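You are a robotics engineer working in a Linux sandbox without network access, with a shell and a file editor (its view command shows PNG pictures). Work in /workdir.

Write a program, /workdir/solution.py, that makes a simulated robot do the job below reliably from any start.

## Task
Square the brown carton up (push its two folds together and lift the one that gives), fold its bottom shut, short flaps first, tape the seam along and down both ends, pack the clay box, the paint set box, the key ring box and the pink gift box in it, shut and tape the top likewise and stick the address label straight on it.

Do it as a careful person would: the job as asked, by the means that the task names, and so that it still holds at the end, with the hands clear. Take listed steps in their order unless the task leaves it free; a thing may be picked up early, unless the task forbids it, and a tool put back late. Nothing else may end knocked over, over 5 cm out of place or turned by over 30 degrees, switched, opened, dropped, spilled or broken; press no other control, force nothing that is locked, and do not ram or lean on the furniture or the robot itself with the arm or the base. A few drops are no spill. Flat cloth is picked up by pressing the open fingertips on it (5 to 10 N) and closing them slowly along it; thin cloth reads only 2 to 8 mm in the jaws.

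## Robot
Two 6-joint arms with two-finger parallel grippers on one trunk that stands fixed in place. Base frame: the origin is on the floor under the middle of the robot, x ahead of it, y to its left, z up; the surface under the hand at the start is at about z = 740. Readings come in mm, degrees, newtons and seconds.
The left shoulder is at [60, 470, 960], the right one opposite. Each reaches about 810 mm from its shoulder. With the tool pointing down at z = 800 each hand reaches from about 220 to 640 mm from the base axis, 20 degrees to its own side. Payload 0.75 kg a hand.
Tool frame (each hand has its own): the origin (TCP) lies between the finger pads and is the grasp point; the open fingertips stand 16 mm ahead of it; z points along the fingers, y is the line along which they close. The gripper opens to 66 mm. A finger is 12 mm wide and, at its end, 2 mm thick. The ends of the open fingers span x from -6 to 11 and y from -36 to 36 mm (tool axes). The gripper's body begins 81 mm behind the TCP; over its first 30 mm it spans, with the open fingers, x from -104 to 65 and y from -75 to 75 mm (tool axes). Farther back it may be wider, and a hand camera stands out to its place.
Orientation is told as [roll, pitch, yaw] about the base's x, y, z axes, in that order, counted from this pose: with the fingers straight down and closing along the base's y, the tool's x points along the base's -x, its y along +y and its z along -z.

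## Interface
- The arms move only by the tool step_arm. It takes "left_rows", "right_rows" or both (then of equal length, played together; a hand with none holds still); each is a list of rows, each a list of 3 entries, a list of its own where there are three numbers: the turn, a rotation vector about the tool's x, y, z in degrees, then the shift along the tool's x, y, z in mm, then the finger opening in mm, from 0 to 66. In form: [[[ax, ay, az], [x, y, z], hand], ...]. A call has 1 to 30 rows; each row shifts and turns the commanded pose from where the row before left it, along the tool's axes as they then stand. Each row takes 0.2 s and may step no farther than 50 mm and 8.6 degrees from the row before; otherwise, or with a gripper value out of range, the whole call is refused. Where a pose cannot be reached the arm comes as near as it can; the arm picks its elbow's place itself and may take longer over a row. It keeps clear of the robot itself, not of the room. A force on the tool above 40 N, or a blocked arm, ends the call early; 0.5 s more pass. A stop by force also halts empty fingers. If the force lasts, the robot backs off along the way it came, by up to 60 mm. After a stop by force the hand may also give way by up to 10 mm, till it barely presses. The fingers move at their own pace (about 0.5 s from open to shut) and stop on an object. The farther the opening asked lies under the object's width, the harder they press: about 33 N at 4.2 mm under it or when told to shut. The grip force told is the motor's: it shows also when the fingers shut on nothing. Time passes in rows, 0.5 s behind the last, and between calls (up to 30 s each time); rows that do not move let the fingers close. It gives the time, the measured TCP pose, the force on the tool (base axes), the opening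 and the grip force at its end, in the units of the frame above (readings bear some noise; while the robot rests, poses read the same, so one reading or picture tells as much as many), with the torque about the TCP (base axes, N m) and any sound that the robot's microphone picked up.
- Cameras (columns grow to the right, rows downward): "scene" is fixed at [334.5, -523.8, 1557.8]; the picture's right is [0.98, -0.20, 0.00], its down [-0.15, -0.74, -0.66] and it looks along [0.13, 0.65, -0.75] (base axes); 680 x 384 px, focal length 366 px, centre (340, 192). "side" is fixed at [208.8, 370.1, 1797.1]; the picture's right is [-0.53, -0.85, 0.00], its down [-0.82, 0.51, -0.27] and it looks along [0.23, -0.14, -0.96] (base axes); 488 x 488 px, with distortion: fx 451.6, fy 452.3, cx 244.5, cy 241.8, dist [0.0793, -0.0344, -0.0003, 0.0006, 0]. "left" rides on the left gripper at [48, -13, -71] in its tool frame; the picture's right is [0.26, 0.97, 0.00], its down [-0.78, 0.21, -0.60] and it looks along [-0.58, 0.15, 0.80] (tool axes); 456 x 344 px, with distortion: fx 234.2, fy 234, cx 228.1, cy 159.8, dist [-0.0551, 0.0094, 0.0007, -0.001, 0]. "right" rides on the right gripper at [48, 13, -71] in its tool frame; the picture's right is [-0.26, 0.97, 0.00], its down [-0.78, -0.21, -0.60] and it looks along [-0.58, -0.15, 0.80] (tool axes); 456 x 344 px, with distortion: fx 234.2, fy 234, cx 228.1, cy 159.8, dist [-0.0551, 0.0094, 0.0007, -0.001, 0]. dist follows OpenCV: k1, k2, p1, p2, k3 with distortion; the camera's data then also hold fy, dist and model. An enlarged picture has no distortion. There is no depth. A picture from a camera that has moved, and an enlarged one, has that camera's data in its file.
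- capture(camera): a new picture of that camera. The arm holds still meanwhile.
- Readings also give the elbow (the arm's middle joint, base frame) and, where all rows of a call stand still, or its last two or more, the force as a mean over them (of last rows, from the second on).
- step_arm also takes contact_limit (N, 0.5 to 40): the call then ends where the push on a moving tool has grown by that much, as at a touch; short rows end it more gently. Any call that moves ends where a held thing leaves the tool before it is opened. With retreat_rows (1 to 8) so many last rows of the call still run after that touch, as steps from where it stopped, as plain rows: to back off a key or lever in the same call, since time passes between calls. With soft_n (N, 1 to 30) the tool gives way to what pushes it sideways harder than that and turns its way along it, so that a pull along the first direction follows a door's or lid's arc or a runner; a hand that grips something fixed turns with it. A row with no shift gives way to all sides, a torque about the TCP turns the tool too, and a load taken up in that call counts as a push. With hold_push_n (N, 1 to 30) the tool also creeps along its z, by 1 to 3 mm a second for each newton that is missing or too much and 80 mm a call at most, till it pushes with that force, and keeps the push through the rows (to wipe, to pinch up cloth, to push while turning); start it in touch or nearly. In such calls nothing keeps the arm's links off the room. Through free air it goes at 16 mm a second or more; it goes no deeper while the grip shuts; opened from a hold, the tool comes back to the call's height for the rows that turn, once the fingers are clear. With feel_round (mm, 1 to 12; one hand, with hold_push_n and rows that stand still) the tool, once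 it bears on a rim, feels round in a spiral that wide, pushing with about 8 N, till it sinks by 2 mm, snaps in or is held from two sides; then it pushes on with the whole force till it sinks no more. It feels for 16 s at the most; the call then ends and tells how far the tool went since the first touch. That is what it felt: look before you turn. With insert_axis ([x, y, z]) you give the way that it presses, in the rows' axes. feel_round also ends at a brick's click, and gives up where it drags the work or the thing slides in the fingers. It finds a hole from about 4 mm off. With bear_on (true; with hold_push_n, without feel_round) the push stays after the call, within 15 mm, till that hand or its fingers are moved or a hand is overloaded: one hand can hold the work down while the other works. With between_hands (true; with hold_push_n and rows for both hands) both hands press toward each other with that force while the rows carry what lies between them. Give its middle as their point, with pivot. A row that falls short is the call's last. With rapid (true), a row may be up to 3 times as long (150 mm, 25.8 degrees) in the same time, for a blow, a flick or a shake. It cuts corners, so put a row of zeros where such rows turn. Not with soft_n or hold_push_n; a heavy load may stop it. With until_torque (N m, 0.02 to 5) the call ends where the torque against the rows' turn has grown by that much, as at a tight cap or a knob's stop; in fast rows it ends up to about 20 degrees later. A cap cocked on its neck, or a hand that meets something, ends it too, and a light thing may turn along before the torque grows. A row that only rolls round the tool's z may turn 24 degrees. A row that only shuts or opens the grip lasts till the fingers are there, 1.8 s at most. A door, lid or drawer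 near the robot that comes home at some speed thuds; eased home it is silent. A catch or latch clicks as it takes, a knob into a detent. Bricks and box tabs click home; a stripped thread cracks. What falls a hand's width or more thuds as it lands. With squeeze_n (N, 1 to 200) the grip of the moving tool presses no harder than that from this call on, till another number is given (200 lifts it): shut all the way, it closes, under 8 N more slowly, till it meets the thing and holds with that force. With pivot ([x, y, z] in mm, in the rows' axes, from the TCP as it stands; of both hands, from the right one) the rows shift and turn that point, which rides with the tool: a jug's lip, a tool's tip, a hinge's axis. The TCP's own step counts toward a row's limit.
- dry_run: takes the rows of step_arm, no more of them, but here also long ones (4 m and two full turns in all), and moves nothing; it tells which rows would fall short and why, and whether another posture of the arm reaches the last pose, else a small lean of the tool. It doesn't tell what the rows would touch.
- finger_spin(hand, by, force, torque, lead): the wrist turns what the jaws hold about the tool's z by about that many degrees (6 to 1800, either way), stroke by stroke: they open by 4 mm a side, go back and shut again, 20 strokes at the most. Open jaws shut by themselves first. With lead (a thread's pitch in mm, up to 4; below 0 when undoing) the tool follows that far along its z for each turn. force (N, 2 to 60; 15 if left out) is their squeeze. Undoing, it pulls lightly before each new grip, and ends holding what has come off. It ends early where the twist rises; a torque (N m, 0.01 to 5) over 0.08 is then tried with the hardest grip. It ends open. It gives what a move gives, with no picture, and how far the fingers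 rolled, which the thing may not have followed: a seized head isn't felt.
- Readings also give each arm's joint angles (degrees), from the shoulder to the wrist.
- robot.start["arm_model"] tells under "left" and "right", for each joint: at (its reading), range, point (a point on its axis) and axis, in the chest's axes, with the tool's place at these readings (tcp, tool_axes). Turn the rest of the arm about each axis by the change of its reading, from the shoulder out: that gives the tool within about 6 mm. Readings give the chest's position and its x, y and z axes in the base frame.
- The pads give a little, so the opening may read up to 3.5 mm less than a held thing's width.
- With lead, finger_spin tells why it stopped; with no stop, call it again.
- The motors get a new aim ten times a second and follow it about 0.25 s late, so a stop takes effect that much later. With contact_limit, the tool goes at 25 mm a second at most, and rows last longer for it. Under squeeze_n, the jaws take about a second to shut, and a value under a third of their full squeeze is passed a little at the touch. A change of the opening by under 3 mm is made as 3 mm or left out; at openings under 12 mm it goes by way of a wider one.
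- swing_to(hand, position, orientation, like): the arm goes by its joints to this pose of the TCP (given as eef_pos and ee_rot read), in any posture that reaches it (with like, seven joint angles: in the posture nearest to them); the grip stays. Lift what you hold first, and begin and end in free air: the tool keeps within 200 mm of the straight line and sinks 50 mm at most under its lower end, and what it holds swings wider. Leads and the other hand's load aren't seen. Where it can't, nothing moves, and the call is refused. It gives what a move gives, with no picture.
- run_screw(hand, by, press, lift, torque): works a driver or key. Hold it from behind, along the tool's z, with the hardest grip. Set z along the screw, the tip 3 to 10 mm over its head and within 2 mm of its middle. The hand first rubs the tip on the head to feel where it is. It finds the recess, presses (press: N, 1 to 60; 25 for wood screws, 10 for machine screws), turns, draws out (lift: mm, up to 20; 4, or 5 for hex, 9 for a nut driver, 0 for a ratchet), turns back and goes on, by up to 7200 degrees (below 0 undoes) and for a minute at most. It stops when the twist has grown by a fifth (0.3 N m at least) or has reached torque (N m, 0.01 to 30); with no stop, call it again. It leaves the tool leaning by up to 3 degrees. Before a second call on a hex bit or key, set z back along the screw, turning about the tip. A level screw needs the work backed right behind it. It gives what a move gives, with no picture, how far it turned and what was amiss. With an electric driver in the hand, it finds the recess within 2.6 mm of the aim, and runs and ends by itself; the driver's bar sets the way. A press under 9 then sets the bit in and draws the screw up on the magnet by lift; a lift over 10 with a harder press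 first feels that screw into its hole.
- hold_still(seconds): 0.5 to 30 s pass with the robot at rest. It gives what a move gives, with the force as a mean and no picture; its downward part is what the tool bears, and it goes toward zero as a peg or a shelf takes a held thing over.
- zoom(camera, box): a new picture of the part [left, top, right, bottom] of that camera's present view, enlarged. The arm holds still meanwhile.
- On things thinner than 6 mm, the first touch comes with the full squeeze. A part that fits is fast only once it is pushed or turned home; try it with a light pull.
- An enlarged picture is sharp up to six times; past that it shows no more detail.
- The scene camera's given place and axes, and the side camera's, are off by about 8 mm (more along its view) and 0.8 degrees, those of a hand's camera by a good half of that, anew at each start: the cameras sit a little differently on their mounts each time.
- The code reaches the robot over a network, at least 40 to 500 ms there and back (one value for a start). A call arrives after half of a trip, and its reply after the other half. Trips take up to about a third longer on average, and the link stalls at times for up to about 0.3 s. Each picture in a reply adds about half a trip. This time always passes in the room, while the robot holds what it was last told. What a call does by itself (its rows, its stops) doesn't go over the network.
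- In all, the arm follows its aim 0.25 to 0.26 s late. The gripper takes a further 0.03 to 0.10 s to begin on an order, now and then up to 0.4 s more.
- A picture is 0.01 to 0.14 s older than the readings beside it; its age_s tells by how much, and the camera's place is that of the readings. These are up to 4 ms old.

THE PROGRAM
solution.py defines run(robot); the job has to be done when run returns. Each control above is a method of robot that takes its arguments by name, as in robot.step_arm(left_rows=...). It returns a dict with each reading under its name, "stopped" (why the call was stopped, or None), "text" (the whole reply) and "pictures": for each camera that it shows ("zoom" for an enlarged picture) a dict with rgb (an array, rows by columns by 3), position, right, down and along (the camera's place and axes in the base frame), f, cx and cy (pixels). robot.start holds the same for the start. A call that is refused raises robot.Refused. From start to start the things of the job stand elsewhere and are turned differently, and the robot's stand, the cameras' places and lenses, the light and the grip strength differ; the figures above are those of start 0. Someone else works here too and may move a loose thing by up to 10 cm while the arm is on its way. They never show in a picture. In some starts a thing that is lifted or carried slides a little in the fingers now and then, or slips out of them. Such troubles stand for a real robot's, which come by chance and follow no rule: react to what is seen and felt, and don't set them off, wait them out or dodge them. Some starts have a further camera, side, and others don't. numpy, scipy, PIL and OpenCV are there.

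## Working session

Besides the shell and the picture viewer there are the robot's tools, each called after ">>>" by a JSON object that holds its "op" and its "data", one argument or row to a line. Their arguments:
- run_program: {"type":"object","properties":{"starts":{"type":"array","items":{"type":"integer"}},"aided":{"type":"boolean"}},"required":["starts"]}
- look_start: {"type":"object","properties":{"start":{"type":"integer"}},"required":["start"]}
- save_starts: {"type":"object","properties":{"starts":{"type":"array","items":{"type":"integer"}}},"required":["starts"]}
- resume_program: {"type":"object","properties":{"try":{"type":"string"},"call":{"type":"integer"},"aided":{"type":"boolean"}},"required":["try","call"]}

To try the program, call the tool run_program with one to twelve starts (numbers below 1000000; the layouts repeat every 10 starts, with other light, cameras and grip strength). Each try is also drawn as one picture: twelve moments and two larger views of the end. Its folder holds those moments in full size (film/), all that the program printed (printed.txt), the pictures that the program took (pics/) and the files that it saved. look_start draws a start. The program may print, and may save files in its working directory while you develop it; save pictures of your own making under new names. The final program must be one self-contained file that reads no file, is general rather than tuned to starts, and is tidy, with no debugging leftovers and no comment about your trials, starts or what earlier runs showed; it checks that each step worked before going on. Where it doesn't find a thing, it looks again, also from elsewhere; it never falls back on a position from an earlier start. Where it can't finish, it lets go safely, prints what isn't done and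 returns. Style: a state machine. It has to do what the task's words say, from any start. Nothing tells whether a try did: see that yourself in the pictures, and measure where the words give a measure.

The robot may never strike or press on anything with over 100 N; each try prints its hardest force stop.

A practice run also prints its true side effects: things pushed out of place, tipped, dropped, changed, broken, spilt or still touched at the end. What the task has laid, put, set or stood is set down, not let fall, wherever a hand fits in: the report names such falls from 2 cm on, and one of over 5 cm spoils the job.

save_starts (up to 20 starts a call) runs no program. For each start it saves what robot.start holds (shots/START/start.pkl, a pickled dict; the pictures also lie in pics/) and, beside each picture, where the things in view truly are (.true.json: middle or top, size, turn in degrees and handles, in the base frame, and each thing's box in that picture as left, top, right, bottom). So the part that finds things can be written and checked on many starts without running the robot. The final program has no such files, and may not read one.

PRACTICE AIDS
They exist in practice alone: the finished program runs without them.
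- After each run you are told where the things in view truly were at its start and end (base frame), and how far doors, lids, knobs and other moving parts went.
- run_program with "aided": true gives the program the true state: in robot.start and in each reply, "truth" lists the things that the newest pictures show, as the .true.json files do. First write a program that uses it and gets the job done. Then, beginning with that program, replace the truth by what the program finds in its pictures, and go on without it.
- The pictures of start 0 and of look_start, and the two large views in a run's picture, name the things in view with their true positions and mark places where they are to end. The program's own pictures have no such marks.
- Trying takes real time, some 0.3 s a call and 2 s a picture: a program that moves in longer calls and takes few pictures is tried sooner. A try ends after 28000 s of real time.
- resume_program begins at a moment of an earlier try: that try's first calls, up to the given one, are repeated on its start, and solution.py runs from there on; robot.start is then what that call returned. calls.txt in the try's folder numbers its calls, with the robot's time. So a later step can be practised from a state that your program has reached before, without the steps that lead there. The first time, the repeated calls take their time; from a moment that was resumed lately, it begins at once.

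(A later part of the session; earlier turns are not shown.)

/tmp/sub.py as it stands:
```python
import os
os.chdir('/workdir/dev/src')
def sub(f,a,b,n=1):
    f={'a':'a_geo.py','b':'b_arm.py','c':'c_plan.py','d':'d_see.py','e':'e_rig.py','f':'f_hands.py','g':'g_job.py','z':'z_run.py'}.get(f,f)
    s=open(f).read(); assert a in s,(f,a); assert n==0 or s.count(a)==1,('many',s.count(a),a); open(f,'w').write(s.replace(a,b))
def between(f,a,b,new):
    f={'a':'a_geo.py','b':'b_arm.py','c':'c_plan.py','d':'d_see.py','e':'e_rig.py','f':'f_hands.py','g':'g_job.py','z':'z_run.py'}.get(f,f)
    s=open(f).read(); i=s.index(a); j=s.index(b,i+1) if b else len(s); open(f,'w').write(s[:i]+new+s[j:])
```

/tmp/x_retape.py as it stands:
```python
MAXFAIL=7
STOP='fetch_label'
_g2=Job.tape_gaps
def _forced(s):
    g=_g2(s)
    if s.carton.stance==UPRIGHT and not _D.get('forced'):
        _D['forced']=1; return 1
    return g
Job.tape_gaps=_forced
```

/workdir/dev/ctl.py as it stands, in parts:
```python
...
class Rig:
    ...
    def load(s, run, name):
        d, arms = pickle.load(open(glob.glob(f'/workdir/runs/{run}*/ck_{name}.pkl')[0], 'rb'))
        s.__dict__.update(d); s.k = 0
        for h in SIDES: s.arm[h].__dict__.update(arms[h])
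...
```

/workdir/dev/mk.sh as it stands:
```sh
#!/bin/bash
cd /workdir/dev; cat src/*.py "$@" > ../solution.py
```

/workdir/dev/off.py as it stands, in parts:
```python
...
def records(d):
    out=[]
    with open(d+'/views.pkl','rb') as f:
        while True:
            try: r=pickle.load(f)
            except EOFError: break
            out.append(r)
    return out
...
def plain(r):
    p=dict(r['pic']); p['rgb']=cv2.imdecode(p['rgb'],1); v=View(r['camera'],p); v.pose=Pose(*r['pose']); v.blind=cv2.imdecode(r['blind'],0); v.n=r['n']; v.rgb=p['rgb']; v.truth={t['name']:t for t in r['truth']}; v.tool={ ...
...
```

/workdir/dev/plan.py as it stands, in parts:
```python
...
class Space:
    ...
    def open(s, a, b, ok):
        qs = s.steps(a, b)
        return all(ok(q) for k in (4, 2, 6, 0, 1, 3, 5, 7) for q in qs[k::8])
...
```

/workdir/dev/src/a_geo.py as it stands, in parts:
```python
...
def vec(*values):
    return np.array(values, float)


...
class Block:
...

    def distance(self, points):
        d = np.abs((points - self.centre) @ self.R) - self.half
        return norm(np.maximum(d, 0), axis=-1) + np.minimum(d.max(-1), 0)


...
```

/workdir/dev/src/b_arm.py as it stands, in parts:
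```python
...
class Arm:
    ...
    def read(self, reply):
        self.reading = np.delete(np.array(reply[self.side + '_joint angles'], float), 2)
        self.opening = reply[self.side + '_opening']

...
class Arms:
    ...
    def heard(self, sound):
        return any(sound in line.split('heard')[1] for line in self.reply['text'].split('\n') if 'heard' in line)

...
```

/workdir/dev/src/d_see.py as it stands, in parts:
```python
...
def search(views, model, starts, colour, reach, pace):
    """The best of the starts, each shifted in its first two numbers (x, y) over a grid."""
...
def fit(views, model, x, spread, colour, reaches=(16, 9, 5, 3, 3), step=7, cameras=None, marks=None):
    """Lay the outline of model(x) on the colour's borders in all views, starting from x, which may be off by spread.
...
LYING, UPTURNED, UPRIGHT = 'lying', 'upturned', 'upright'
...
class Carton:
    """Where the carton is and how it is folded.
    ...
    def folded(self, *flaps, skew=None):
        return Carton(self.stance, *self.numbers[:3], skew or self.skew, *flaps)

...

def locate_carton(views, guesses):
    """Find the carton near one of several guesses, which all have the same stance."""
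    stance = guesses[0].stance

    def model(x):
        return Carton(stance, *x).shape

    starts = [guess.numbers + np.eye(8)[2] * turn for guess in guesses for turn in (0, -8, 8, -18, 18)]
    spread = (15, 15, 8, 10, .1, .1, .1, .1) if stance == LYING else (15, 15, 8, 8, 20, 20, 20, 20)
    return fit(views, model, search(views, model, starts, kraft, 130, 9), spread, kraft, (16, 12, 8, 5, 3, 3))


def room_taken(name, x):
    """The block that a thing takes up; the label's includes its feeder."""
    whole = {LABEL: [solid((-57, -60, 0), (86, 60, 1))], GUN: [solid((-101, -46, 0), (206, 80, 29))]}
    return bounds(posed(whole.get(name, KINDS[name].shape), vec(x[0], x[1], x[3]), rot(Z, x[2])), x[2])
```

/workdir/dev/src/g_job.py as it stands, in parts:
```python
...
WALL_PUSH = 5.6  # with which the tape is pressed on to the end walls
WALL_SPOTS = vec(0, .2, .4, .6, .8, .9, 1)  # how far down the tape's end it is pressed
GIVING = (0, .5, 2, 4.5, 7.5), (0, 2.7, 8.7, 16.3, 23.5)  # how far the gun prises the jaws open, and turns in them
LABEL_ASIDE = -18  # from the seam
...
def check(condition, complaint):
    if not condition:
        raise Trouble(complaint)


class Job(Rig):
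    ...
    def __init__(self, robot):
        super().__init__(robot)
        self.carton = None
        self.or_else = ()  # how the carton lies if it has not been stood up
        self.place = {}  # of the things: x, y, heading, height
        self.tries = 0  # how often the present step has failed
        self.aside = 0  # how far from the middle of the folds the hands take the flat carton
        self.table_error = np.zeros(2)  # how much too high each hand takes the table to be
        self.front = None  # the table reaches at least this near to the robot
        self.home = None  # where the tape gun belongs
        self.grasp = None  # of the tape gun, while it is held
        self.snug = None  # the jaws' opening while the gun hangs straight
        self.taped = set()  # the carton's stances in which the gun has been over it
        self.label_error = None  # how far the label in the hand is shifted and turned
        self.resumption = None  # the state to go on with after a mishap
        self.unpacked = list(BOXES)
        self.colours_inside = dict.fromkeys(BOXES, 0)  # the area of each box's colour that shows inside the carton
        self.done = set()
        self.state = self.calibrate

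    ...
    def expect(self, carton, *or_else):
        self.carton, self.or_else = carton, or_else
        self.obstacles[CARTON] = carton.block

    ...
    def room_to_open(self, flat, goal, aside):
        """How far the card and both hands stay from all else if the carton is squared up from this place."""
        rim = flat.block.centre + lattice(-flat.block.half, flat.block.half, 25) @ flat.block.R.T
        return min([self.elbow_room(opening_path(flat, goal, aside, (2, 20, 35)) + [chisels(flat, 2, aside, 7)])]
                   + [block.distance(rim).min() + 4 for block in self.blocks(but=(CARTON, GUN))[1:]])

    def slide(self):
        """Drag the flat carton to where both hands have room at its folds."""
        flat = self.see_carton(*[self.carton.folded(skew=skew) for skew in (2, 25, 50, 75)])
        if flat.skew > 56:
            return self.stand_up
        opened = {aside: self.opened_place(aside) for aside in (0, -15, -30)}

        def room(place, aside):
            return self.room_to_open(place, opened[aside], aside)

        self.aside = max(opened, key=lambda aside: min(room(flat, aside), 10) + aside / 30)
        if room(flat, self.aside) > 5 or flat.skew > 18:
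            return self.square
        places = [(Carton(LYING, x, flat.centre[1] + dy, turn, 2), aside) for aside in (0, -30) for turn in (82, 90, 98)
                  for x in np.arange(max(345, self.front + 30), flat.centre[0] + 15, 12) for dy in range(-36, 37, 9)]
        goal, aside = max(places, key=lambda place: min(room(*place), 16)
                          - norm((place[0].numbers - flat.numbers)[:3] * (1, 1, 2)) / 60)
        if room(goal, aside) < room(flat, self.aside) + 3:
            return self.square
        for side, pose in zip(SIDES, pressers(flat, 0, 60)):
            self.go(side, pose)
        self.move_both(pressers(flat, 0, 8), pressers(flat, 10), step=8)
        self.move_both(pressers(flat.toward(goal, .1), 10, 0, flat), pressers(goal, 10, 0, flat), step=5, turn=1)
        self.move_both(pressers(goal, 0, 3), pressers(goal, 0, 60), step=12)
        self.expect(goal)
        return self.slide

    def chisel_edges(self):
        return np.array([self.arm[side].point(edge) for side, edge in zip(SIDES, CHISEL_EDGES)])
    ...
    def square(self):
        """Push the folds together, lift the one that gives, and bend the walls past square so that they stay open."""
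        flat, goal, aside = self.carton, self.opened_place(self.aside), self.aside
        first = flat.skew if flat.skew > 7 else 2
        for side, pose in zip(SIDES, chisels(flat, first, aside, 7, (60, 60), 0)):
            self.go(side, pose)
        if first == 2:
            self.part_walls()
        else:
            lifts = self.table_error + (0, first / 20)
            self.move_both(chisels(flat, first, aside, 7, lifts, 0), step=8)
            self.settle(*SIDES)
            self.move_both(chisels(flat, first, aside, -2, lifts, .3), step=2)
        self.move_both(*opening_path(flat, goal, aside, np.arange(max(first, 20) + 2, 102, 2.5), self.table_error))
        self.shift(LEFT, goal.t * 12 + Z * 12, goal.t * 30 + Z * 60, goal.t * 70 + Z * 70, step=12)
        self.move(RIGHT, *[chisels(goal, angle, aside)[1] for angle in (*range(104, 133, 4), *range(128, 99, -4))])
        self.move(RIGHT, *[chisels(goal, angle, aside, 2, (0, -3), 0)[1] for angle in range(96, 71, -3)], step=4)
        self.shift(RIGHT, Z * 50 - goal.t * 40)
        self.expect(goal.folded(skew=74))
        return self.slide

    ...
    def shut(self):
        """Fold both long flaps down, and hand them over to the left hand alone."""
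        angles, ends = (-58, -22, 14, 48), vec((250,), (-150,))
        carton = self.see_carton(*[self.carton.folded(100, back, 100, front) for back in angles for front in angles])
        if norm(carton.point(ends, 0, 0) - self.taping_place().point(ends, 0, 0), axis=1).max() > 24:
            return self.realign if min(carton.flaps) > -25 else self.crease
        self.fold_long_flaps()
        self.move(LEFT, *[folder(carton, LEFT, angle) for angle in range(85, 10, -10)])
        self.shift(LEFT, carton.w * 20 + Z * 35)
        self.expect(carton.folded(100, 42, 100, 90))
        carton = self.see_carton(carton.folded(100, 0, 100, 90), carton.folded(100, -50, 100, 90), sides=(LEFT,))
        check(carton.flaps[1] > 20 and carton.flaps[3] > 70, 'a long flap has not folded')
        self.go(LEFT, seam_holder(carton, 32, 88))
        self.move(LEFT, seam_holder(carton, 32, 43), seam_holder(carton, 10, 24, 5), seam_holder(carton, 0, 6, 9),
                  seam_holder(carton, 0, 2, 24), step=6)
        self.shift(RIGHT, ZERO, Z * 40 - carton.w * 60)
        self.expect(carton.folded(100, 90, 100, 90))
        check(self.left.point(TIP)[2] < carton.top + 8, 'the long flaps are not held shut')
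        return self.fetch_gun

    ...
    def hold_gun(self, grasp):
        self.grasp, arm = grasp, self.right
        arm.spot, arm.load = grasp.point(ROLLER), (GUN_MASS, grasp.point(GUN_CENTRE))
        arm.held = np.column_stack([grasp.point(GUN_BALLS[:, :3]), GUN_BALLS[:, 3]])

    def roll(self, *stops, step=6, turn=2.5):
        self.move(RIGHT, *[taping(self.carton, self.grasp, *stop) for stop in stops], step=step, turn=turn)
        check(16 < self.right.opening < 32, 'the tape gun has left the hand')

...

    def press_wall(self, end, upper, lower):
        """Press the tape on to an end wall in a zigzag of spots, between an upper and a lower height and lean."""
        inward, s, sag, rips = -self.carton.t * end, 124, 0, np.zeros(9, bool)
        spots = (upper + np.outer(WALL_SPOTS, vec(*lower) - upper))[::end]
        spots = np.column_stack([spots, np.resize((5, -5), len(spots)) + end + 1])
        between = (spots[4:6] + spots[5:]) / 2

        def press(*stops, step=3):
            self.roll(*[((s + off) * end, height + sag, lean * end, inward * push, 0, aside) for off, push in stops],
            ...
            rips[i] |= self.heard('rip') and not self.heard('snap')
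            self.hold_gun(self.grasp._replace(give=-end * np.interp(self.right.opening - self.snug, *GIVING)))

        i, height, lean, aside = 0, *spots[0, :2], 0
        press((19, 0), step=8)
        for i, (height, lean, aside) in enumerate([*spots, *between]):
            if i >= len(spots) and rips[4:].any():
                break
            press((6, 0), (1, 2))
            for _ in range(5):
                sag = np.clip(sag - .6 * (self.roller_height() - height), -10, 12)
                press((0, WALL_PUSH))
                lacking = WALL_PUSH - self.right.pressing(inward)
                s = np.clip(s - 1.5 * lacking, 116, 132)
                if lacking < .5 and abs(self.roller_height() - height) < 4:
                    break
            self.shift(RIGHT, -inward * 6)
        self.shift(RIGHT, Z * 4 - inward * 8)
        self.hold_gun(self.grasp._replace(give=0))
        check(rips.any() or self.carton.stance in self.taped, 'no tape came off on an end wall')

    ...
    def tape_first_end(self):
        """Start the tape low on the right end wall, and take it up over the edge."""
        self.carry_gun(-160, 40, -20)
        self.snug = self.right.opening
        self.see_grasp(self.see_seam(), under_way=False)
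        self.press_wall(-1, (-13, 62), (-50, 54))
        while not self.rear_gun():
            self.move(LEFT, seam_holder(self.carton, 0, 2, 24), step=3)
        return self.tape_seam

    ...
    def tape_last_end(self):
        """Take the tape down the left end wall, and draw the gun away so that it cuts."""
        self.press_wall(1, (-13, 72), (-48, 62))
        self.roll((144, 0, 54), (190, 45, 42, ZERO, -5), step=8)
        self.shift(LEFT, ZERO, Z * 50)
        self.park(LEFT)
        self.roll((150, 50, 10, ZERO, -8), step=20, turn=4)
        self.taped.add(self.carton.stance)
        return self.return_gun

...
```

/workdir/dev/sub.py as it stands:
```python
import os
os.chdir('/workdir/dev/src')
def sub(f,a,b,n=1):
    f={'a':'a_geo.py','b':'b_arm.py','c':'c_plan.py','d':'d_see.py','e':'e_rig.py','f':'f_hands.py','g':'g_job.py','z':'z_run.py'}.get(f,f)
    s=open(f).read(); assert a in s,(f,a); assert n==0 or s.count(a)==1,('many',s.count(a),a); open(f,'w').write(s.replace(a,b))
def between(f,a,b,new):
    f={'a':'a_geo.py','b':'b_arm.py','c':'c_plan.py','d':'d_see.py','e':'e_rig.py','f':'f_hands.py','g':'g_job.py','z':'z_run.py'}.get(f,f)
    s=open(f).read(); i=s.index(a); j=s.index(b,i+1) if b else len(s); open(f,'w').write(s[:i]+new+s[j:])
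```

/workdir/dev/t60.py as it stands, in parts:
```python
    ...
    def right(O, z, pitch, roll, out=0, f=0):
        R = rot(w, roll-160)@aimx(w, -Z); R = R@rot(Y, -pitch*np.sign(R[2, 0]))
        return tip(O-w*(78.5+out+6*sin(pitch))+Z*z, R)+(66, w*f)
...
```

```bash
cd /workdir/dev; cat > /tmp/e.py <<'E'
exec(open('/workdir/dev/sub.py').read())
sub('a', '''    def distance(self, points):
        d = np.abs((points - self.centre) @ self.R) - self.half
''', '''    def distance(self, points, axes=3):
        """Below zero inside; with two axes, as seen from above."""
        d = (np.abs((points - self.centre) @ self.R) - self.half)[..., :axes]
''')
sub('g', "block.distance(rim).min() + 4 for", "block.distance(rim, 2).min() + 2 for")
sub('g', '''        self.aside = 0  # how far''', '''        self.drags = 0  # how often in a row the flat carton has been dragged
        self.aside = 0  # how far''')
sub('g', "if room(flat, self.aside) > 5 or flat.skew > 18:", "if room(flat, self.aside) > 5 or flat.skew > 18 or self.drags == 3:")
sub('g', '''        self.expect(goal)
        return self.slide
''', '''        self.expect(goal)
        self.drags += 1
        return self.slide
''')
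sub('g', '''        first = flat.skew if flat.skew > 7 else 2
''', '''        first, self.drags = flat.skew if flat.skew > 7 else 2, 0
''')
sub('g', "self.expect(carton.folded(100, 42, 100, 90))", "self.expect(carton.folded(100, max(42, carton.flaps[1]), 100, 90))")
between('d', "def locate_carton(views, guesses):", "def room_taken", '''def locate_carton(views, guesses):
    """Find the carton near the first of several guesses, or near the best of the others. All have the same stance."""
    stance = guesses[0].stance
    spread = (15, 15, 8, 10, .1, .1, .1, .1) if stance == LYING else (15, 15, 8, 8, 20, 20, 20, 20)

    def model(x):
        return Carton(stance, *x).shape

    def fitted(some):
        starts = [guess.numbers + np.eye(8)[2] * turn for guess in some for turn in (0, -8, 8, -18, 18)]
        return fit(views, model, search(views, model, starts, kraft, 130, 9), spread, kraft, (16, 12, 8, 5, 3, 3))

    return max((fitted(some) for some in (guesses[:1], guesses[1:]) if some), key=lambda result: result.share)


''')
sub('g', '''WALL_SPOTS = vec(0, .2, .4, .6, .8, .9, 1)  # how far down the tape's end it is pressed
''', '')
between('g', "    def press_wall(self, end, upper, lower):", "            press((6, 0), (1, 2))", '''    def press_wall(self, end, leans, zigzag, spare):
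        """Press the tape on to an end wall at these heights; at the spare ones if the last three drew no tape."""
        inward, s, sag, rips = -self.carton.t * end, 124, 0, Counter()
        asides = np.append(np.resize((-5, 5), len(zigzag))[::-1], np.zeros(len(spare))) + end + 1

        def press(*stops, step=3):
            lean = np.interp(height, (-47, -13), leans) * end
            self.roll(*[((s + off) * end, height + sag, lean, inward * push, 0, aside) for off, push in stops],
                      step=step, turn=2)
            rips[height] += self.heard('rip') and not self.heard('snap')
            self.hold_gun(self.grasp._replace(give=-end * np.interp(self.right.opening - self.snug, *GIVING)))

        height, aside = zigzag[0], 0
        press((19, 0), step=8)
        for height, aside in zip(zigzag + spare, asides):
            if height in spare and any(rips[spot] for spot in zigzag[-3:] + spare):
                break
''')
sub('g', "check(rips.any() or self.carton.stance", "check(any(rips.values()) or self.carton.stance")
sub('g', "self.press_wall(-1, (-13, 62), (-50, 54))", "self.press_wall(-1, (54, 62), (-50, -46, -41, -34, -27, -20, -13), (-23, -16))")
sub('g', "self.press_wall(1, (-13, 72), (-48, 62))", "self.press_wall(1, (62, 72), (-13, -20, -27, -33, -40, -44), (-42, -47))")
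E
python3 /tmp/e.py; grep -n "def press_wall" -A32 src/g_job.py | cut -d- -f2- | tail -20
cat > /tmp/two.py <<'E'
exec(open('/workdir/dev/off.py').read())
import re
sys.modules['_sol']=sys.modules['__main__']
for run in sys.argv[1:]:
    d='/workdir/runs/'+run; R=records(d); L=open(d+'/log.txt').read().split('\n'); k=0; same=0
    for i,l in enumerate(L):
        m=re.match(r'(\d+) STATE (\w+) t ([\d.]+)',l)
        if m: ck,state,k=f'{d}/ck_{m[1]}_{m[2]}_{float(m[3]):.1f}.pkl',m[2],0
        if not re.match(r'\d+ +truth',l): continue
        m=re.match(r'(\d+) +fit (\d+) \[([^\]]*)\].*share ([\d.]+)',L[i-1]); k+=1
        if not m or state not in('slide','true_up','shut','spread','inspect_tape'): continue
        old=vec(*map(float,m[3].split())); V=[plain(r) for r in [r for r in R if r['n']<=int(m[1])][-int(m[2]):]]
        if k==1: c=pickle.load(open(ck,'rb'))[0]['carton']
        else: c=Carton(c.stance,*first)
        A=(-58,-22,14,48)
        G={'slide':lambda:[c]+[c.folded(skew=s) for s in (2,25,50,75)],'true_up':lambda:[c,c.folded(skew=84)],'spread':lambda:[c,c.folded(0,-55,0,-55)],'inspect_tape':lambda:[c,c.folded(100,45,100,45)],
           'shut':lambda:[c]+[c.folded(100,a,100,b) for a in A for b in A] if k==1 else [c.folded(100,max(42,c.flaps[1]),100,90),c.folded(100,0,100,90),c.folded(100,-50,100,90)]}[state]()
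        r=locate_carton(V,G); first=r.x
        if (np.abs(r.x-old)>(3,3,1.5,3,99,9,99,9)).any(): print(run,m[1],state,k,'old',old.round().astype(int),m[4],'new',r.x.round().astype(int),'%.2f'%r.share,' '.join(w for w in l.split() if re.match(r'[Bf][tb]f=|lw=',w)),flush=True)
        else: same+=1
    print(run,'same',same,flush=True)
E
(timeout 570 python3 /tmp/two.py 123_start92 123_start96 121_start90 121_start93 121_start95 > /tmp/o1.txt 2>&1 &  timeout 570 python3 /tmp/two.py 123_start99 123_start97 121_start94 121_start98 121_start91 > /tmp/o2.txt 2>&1; wait); cat /tmp/o1.txt /tmp/o2.txt | sed 's/  */ /g' | cut -c1-190
```

```text
        press((19, 0), step=8)
        for height, aside in zip(zigzag + spare, asides):
            if height in spare and any(rips[spot] for spot in zigzag[-3:] + spare):
                break
            press((6, 0), (1, 2))
            for _ in range(5):
                sag = np.clip(sag - .6 * (self.roller_height() - height), -10, 12)
                press((0, WALL_PUSH))
                lacking = WALL_PUSH - self.right.pressing(inward)
                s = np.clip(s - 1.5 * lacking, 116, 132)
                if lacking < .5 and abs(self.roller_height() - height) < 4:
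                    break
            self.shift(RIGHT, -inward * 6)
        self.shift(RIGHT, Z * 4 - inward * 8)
        self.hold_gun(self.grasp._replace(give=0))
        check(any(rips.values()) or self.carton.stance in self.taped, 'no tape came off on an end wall')

    def rear_gun(self):
        """Bring the gun upright from the first end. If the arm stalls so far out, it must at least come nearer."""
        elbow = self.right.q[2]
123_start92 117 true_up 1 old [423 70 110 76 0 0 0 0] 0.13 new [385 33 108 72 1 2 1 0] 0.78 fbf=0 Bbf=0 lw=72
123_start92 570 shut 2 old [422 -32 140 92 100 5 100 82] 0.65 new [422 -32 140 92 100 89 100 82] 0.75 ftf=90 Btf=90 fbf=90 lw=87 Bbf=90
123_start92 595 shut 2 old [421 -32 140 92 100 5 100 82] 0.66 new [422 -32 140 92 100 89 100 82] 0.76 ftf=90 Btf=90 fbf=90 lw=87 Bbf=90
123_start92 620 shut 2 old [422 -32 140 92 100 5 100 82] 0.66 new [422 -32 140 92 100 89 100 82] 0.76 ftf=90 Btf=90 fbf=90 lw=87 Bbf=90
123_start92 645 shut 2 old [422 -32 140 92 100 5 100 82] 0.68 new [422 -32 140 92 100 88 100 82] 0.76 ftf=90 Btf=90 fbf=90 lw=87 Bbf=90
123_start92 670 shut 2 old [422 -32 140 92 100 5 100 82] 0.66 new [422 -32 140 92 100 89 100 82] 0.75 ftf=90 Btf=90 fbf=90 lw=87 Bbf=90
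123_start92 same 18
123_start96 117 true_up 1 old [425 55 107 76 0 0 0 0] 0.13 new [388 26 108 70 1 1 2 0] 0.77 fbf=0 Bbf=0 lw=70
123_start96 554 inspect_tape 1 old [421 -32 140 92 100 90 100 82] 0.80 new [421 -32 141 92 100 82 100 66] 0.81 ftf=90 Btf=90 lw=87 fbf=90
123_start96 570 shut 1 old [421 -32 140 91 100 15 100 66] 0.68 new [421 -32 140 91 100 90 100 79] 0.81 ftf=90 Btf=90 lw=87 fbf=90
123_start96 583 shut 2 old [422 -32 141 91 100 4 100 81] 0.66 new [422 -32 141 91 100 90 100 81] 0.75 ftf=90 Btf=90 fbf=90 lw=87 Bbf=90
123_start96 608 shut 2 old [421 -32 141 92 100 6 100 82] 0.65 new [422 -31 141 92 100 82 100 82] 0.75 ftf=90 Btf=90 lw=87 fbf=90 Bbf=90
123_start96 633 shut 2 old [422 -31 141 92 100 6 100 82] 0.67 new [422 -32 141 91 100 83 100 81] 0.74 ftf=90 Btf=90 lw=87 fbf=90 Bbf=90
123_start96 658 shut 2 old [421 -32 141 92 100 4 100 81] 0.67 new [421 -32 141 91 100 82 100 81] 0.76 ftf=90 Btf=90 lw=87 fbf=90 Bbf=90
123_start96 683 shut 2 old [421 -32 141 92 100 5 100 82] 0.66 new [421 -32 141 92 100 82 100 81] 0.75 ftf=90 Btf=90 lw=87 fbf=90 Bbf=90
123_start96 same 17
121_start90 256 inspect_tape 1 old [415 -38 142 88 100 82 100 70] 0.59 new [415 -38 142 88 100 90 100 90] 0.65 fbf=90 Bbf=90 lw=87 ftf=1
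121_start90 510 inspect_tape 1 old [420 -34 139 94 100 66 100 62] 0.83 new [421 -34 139 94 100 90 100 84] 0.86 ftf=90 Btf=90 lw=87 fbf=90
121_start90 same 12
121_start93 117 true_up 1 old [424 97 105 64 0 0 0 0] 0.17 new [392 39 108 73 3 1 1 1] 0.79 fbf=0 Bbf=0 lw=72
121_start93 524 inspect_tape 1 old [424 -46 140 93 100 80 100 64] 0.77 new [424 -46 140 93 100 104 100 84] 0.79 ftf=90 Btf=90 lw=87 fbf=90
121_start93 same 12
121_start95 123 true_up 1 old [464 54 107 71 0 0 0 0] 0.13 new [418 39 109 72 2 1 0 1] 0.63 fbf=1 Bbf=0 lw=72
121_start95 264 inspect_tape 1 old [423 -40 141 86 100 83 99 52] 0.57 new [423 -40 141 86 100 99 103 80] 0.63 fbf=90 Bbf=90 lw=87 ftf=1
121_start95 same 12
123_start99 568 inspect_tape 1 old [421 -36 140 92 100 81 100 64] 0.78 new [420 -36 141 93 100 91 100 82] 0.84 ftf=90 Btf=90 lw=87 fbf=90
123_start99 584 shut 1 old [421 -36 140 92 100 15 100 64] 0.70 new [421 -36 141 92 100 89 100 65] 0.81 ftf=90 Btf=90 lw=87 fbf=90
123_start99 597 shut 2 old [420 -35 140 92 100 4 100 84] 0.65 new [420 -35 140 92 100 83 100 84] 0.75 ftf=90 Btf=90 fbf=90 lw=87 Bbf=90
123_start99 624 shut 2 old [421 -35 140 92 100 5 100 84] 0.67 new [421 -35 140 92 100 82 100 84] 0.76 ftf=90 Btf=90 fbf=90 lw=87 Bbf=90
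123_start99 651 shut 2 old [421 -35 140 92 100 5 100 83] 0.62 new [421 -36 140 92 100 82 100 84] 0.74 ftf=90 Btf=90 fbf=90 lw=87 Bbf=90
123_start99 678 shut 2 old [421 -35 140 92 100 5 100 84] 0.62 new [421 -35 140 93 100 91 100 84] 0.74 ftf=90 Btf=90 fbf=90 lw=87 Bbf=90
123_start99 705 shut 2 old [421 -35 140 92 100 5 100 85] 0.67 new [421 -35 140 93 100 91 100 85] 0.75 ftf=90 Btf=90 fbf=90 lw=87 Bbf=90
123_start99 same 19
123_start97 117 true_up 1 old [422 86 107 67 0 0 0 0] 0.19 new [387 36 108 72 1 1 1 0] 0.76 fbf=0 Bbf=0 lw=71
123_start97 260 inspect_tape 1 old [418 -39 143 88 100 84 100 71] 0.76 new [418 -39 143 87 100 90 103 90] 0.82 fbf=90 Bbf=90 lw=87 ftf=1
123_start97 554 shut 1 old [422 -36 140 92 100 81 100 63] 0.88 new [422 -36 140 92 100 81 100 83] 0.88 ftf=90 Btf=90 lw=87 fbf=90
123_start97 same 14
121_start94 117 true_up 1 old [431 73 108 74 0 0 0 0] 0.17 new [391 31 108 72 2 2 -1 0] 0.71 fbf=0 Bbf=0 lw=72
121_start94 same 13
121_start98 150 true_up 1 old [423 74 109 73 0 0 0 0] 0.17 new [383 38 108 71 0 1 2 2] 0.60 fbf=0 Bbf=0 lw=70
121_start98 184 shut 2 old [418 -37 141 90 100 38 100 90] 0.54 new [418 -36 142 90 100 4 100 90] 0.56 fbf=90 Bbf=45 lw=87 ftf=1
121_start98 282 inspect_tape 1 old [420 -36 142 88 100 42 100 66] 0.59 new [420 -36 143 88 100 93 103 90] 0.73 fbf=90 Bbf=90 lw=87 ftf=1
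121_start98 538 inspect_tape 1 old [420 -28 140 94 100 80 100 60] 0.75 new [420 -28 140 94 100 87 100 83] 0.77 ftf=90 Btf=90 lw=87 fbf=90
121_start98 same 13
121_start91 115 true_up 1 old [429 71 108 75 0 0 0 0] 0.18 new [389 33 108 72 1 1 0 -1] 0.70 fbf=0 Bbf=0 lw=72
121_start91 same 13
```

```bash
cd /workdir/dev; cat > /tmp/e.py <<'E'
exec(open('/workdir/dev/sub.py').read())
sub('d', '''    return max((fitted(some) for some in (guesses[:1], guesses[1:]) if some), key=lambda result: result.share)
''', '''    results = [fitted(some) for some in (guesses[:1], guesses[1:]) if some]
    return max(results, key=lambda result: result.share + .04 * (result is results[0]))
''')
E
python3 /tmp/e.py; python3 - <<'E'
s=open('/tmp/two.py').read()
i=s.index("        if (np.abs(r.x-old)")
s=s[:i]+'''        T={k:float(v) for k,v in re.findall(r'(\\w+)=(-?\\d+)',l)}; e='b' if c.stance==UPTURNED else 't'
        def err(x): return max([0]+[min(abs(x[5]-T[n]),abs(x[7]-T[n])) for n in ('B'+e+'f','f'+e+'f') if n in T])
        if float(m[4])>.3 and (err(r.x)>err(old)+6 or (np.abs(r.x-old)[:4]>(3,3,1.5,3)).any()): print(run,m[1],state,k,'old',old.round().astype(int),m[4],'new',r.x.round().astype(int),'%.2f'%r.share,' '.join(w for w in l.split() if re.match(r'[Bf][tb]f=|lw=',w)),flush=True)
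        else: same+=1
    print(run,'ok',same,flush=True)
'''
open('/tmp/two.py','w').write(s)
E
(timeout 575 python3 /tmp/two.py 123_start99 121_start98 121_start99 121_start96 121_start97 121_start92 121_start105 121_start108 123_start90 123_start93 123_start94 123_start95 > /tmp/o1.txt 2>&1 &  timeout 575 python3 /tmp/two.py 116_start8{0,1,2,3,4,5,6,7,8,9} 114_start73 114_start77 > /tmp/o2.txt 2>&1; wait); cat /tmp/o1.txt /tmp/o2.txt | sed 's/  */ /g' | cut -c1-190
```

```text
123_start99 ok 26
121_start98 ok 17
121_start99 ok 10
121_start96 ok 15
121_start97 ok 15
121_start92 ok 14
121_start105 ok 14
121_start108 ok 17
123_start90 ok 17
123_start93 ok 18
123_start94 ok 18
116_start80 ok 15
116_start81 ok 15
116_start82 ok 14
116_start83 ok 14
116_start84 ok 14
116_start85 ok 13
116_start86 ok 12
116_start87 ok 17
116_start88 ok 20
116_start89 ok 14
114_start73 159 shut 2 old [402 -73 141 88 100 46 100 90] 0.40 new [402 -72 142 87 100 3 102 90] 0.70 fbf=90 Bbf=1 lw=87 ftf=2 Btf=-1
114_start73 210 shut 2 old [395 -76 142 88 100 50 100 89] 0.43 new [396 -74 144 87 100 5 101 90] 0.68 fbf=90 Bbf=1 lw=87 Btf=0 ftf=2
114_start73 279 inspect_tape 1 old [412 21 120 88 100 32 100 52] 0.65 new [412 21 121 88 100 90 100 90] 0.68 fbf=53 Bbf=-1 lw=87 ftf=0
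114_start73 332 shut 2 old [393 -76 142 88 100 50 100 90] 0.40 new [393 -75 144 87 100 3 101 90] 0.70 fbf=90 Bbf=1 lw=87 Btf=0 ftf=2
```

```bash
cd /workdir/runs; grep -B9 -A9 "FAILED square" 123_start93/log.txt | cut -c1-175; grep -B8 -A1 "FAILED square" 123_start94/log.txt | cut -c1-175
```

```text
82   L1391 l e[-3.3  2.8 -1.8] o0.0 F[-4  2  5] q[133  27] r e[1.1 0.8 2.3] o66.0 F[1 2 4] q[106  34]
83   L1392 l e[-1.   2.   1.3] o0.0 F[-9  9 18] q[133  27] r e[1.4 0.5 3.6] o66.0 F[-2 -2 10] q[106  32]
84   L1395 l e[-1.3  0.8 -0.3] o0.0 F[-7  4  6] q[133  27] r e[ 0.8 -0.7  0.3] o66.0 F[-4 -4  4] q[107  33]
85   L1396 l e[-1.5  0.6 -0.5] o0.0 F[-7  5  8] q[133  27] r e[ 1.5 -0.5 -0.2] o66.0 F[3 2 2] q[107  33]
86   L1396 l e[-1.   0.5 -0.3] o0.0 F[-6  6  9] q[133  27] r e[-0.5 -0.7 -0.6] o66.0 F[0 0 1] q[107  33]
87   L1396 l e[-1.1  0.8 -1. ] o0.0 F[-8  8 14] q[133  26] r e[-2.7 -0.5 -1.6] o66.0 F[-2 -1  2] q[107  33]
88 !! step_arm Stopped stopped in row 6 (left hand): the force on the tool passed its limit at 40 N (the readings are from after the stop); the commanded pose is now the measu
88   L1397 l e[0. 0. 0.] o0.0 F[-1  0  2] q[132  26] r e[0. 0. 0.] o66.0 F[-1 -1  0] q[105  34]
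88    table_error [-2.1 -0.2]
88 FAILED square Stopped('stopped in row 6 (left hand): the force on the tool passed its limit at 40 N (the readings are from after the stop); the commanded pose is now the me
88 STATE recover t 173.2 tries 0
89   L2003 r e[-0.3 -0.2 -0. ] o66.0 F[ 0 -2  0] q[105  34]
90   L2003 r e[ 0.6  0.2 -1. ] o66.0 F[ 4  3 -7] q[105  35]
91   L2003 r e[-2.5 -0.1 -2.5] o66.0 F[ 6  7 -5] q[107  39]
92   L2003 l e[-1.2 -4.4  2.2] o18.9 F[ 0 -4  4] q[132  26]
93   L2003 l e[-1.8  1.4 -2.2] o20.1 F[ 6 -4 -7] q[133  27]
94   L2003 l e[-0.1  0.5 -1.9] o20.1 F[ 6 -4 -6] q[133  31]
98 STATE slide t 191.7 tries 0
104    fit 4 [359.4 117.9  90.7   1.8   0.    0.    0.    0. ] doubt [0.3 0.2 0.1 0.2] share 0.70 375
83   L1392 l e[-0.2 -0.1  0.1] o0.0 F[-4  2  4] q[111  36] r e[ 1.1 -0.9  0.8] o65.9 F[-1 -4 10] q[103  34]
84   L1395 l e[-0.2  0.7 -0.6] o0.0 F[-6  4  5] q[110  36] r e[ 0.4 -0.3 -0.3] o65.9 F[-7 -6  2] q[102  35]
85   L1397 l e[-0.8  1.4 -0.7] o0.0 F[-5 10  8] q[110  36] r e[ 0.9 -2.  -1.5] o65.9 F[-4 -8  3] q[101  36]
86   L1401 l e[-0.5 -0.7 -0.7] o0.0 F[ 7 15 -2] q[110  36] r e[ 0.   1.2 -1.4] o65.9 F[ 8 -8 -6] q[101  36]
87   L1403 l e[-1.4 -0.9 -1.2] o0.0 F[ 8 12 -2] q[110  36] r e[-1.1 -4.3 -6.1] o65.9 F[ 9 -9 -3] q[105  36]
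88   L1406 l e[-1.7 -0.9 -0.7] o0.0 F[1 3 1] q[110  36] r e[-0.6  0.6 -1.3] o65.9 F[-1 -5  4] q[101  36]
89   L1407 l e[-1.3  0.1 -2.1] o0.0 F[ 2 -1 -7] q[111  42] r e[-0.5 -0.2 -2.3] o65.9 F[ 0  0 -6] q[101  44]
89    table_error [-3.2 -2.9]
89 FAILED square Trouble('the walls did not part') 
89 STATE recover t 159.7 tries 0
```

```bash
cd /workdir/dev
./mk.sh wrap.py wrap2.py /tmp/x_retape.py; python3 -m py_compile ../solution.py && awk 'length>120' src/*.py | wc -l; timeout 250 python3 dry2.py 8 2>&1 | grep -i "slide\|square\|tape_first\|tape_last\|Trace\|Error" | cut -c1-250
```

```text
0
  square left room -1 clay box@1422 [385 207 752];
  square right room 6 address label@1422 [ 336 -142  769];
  tape_first_end right q5 18 @1711 [ 550 -194 1192];
```

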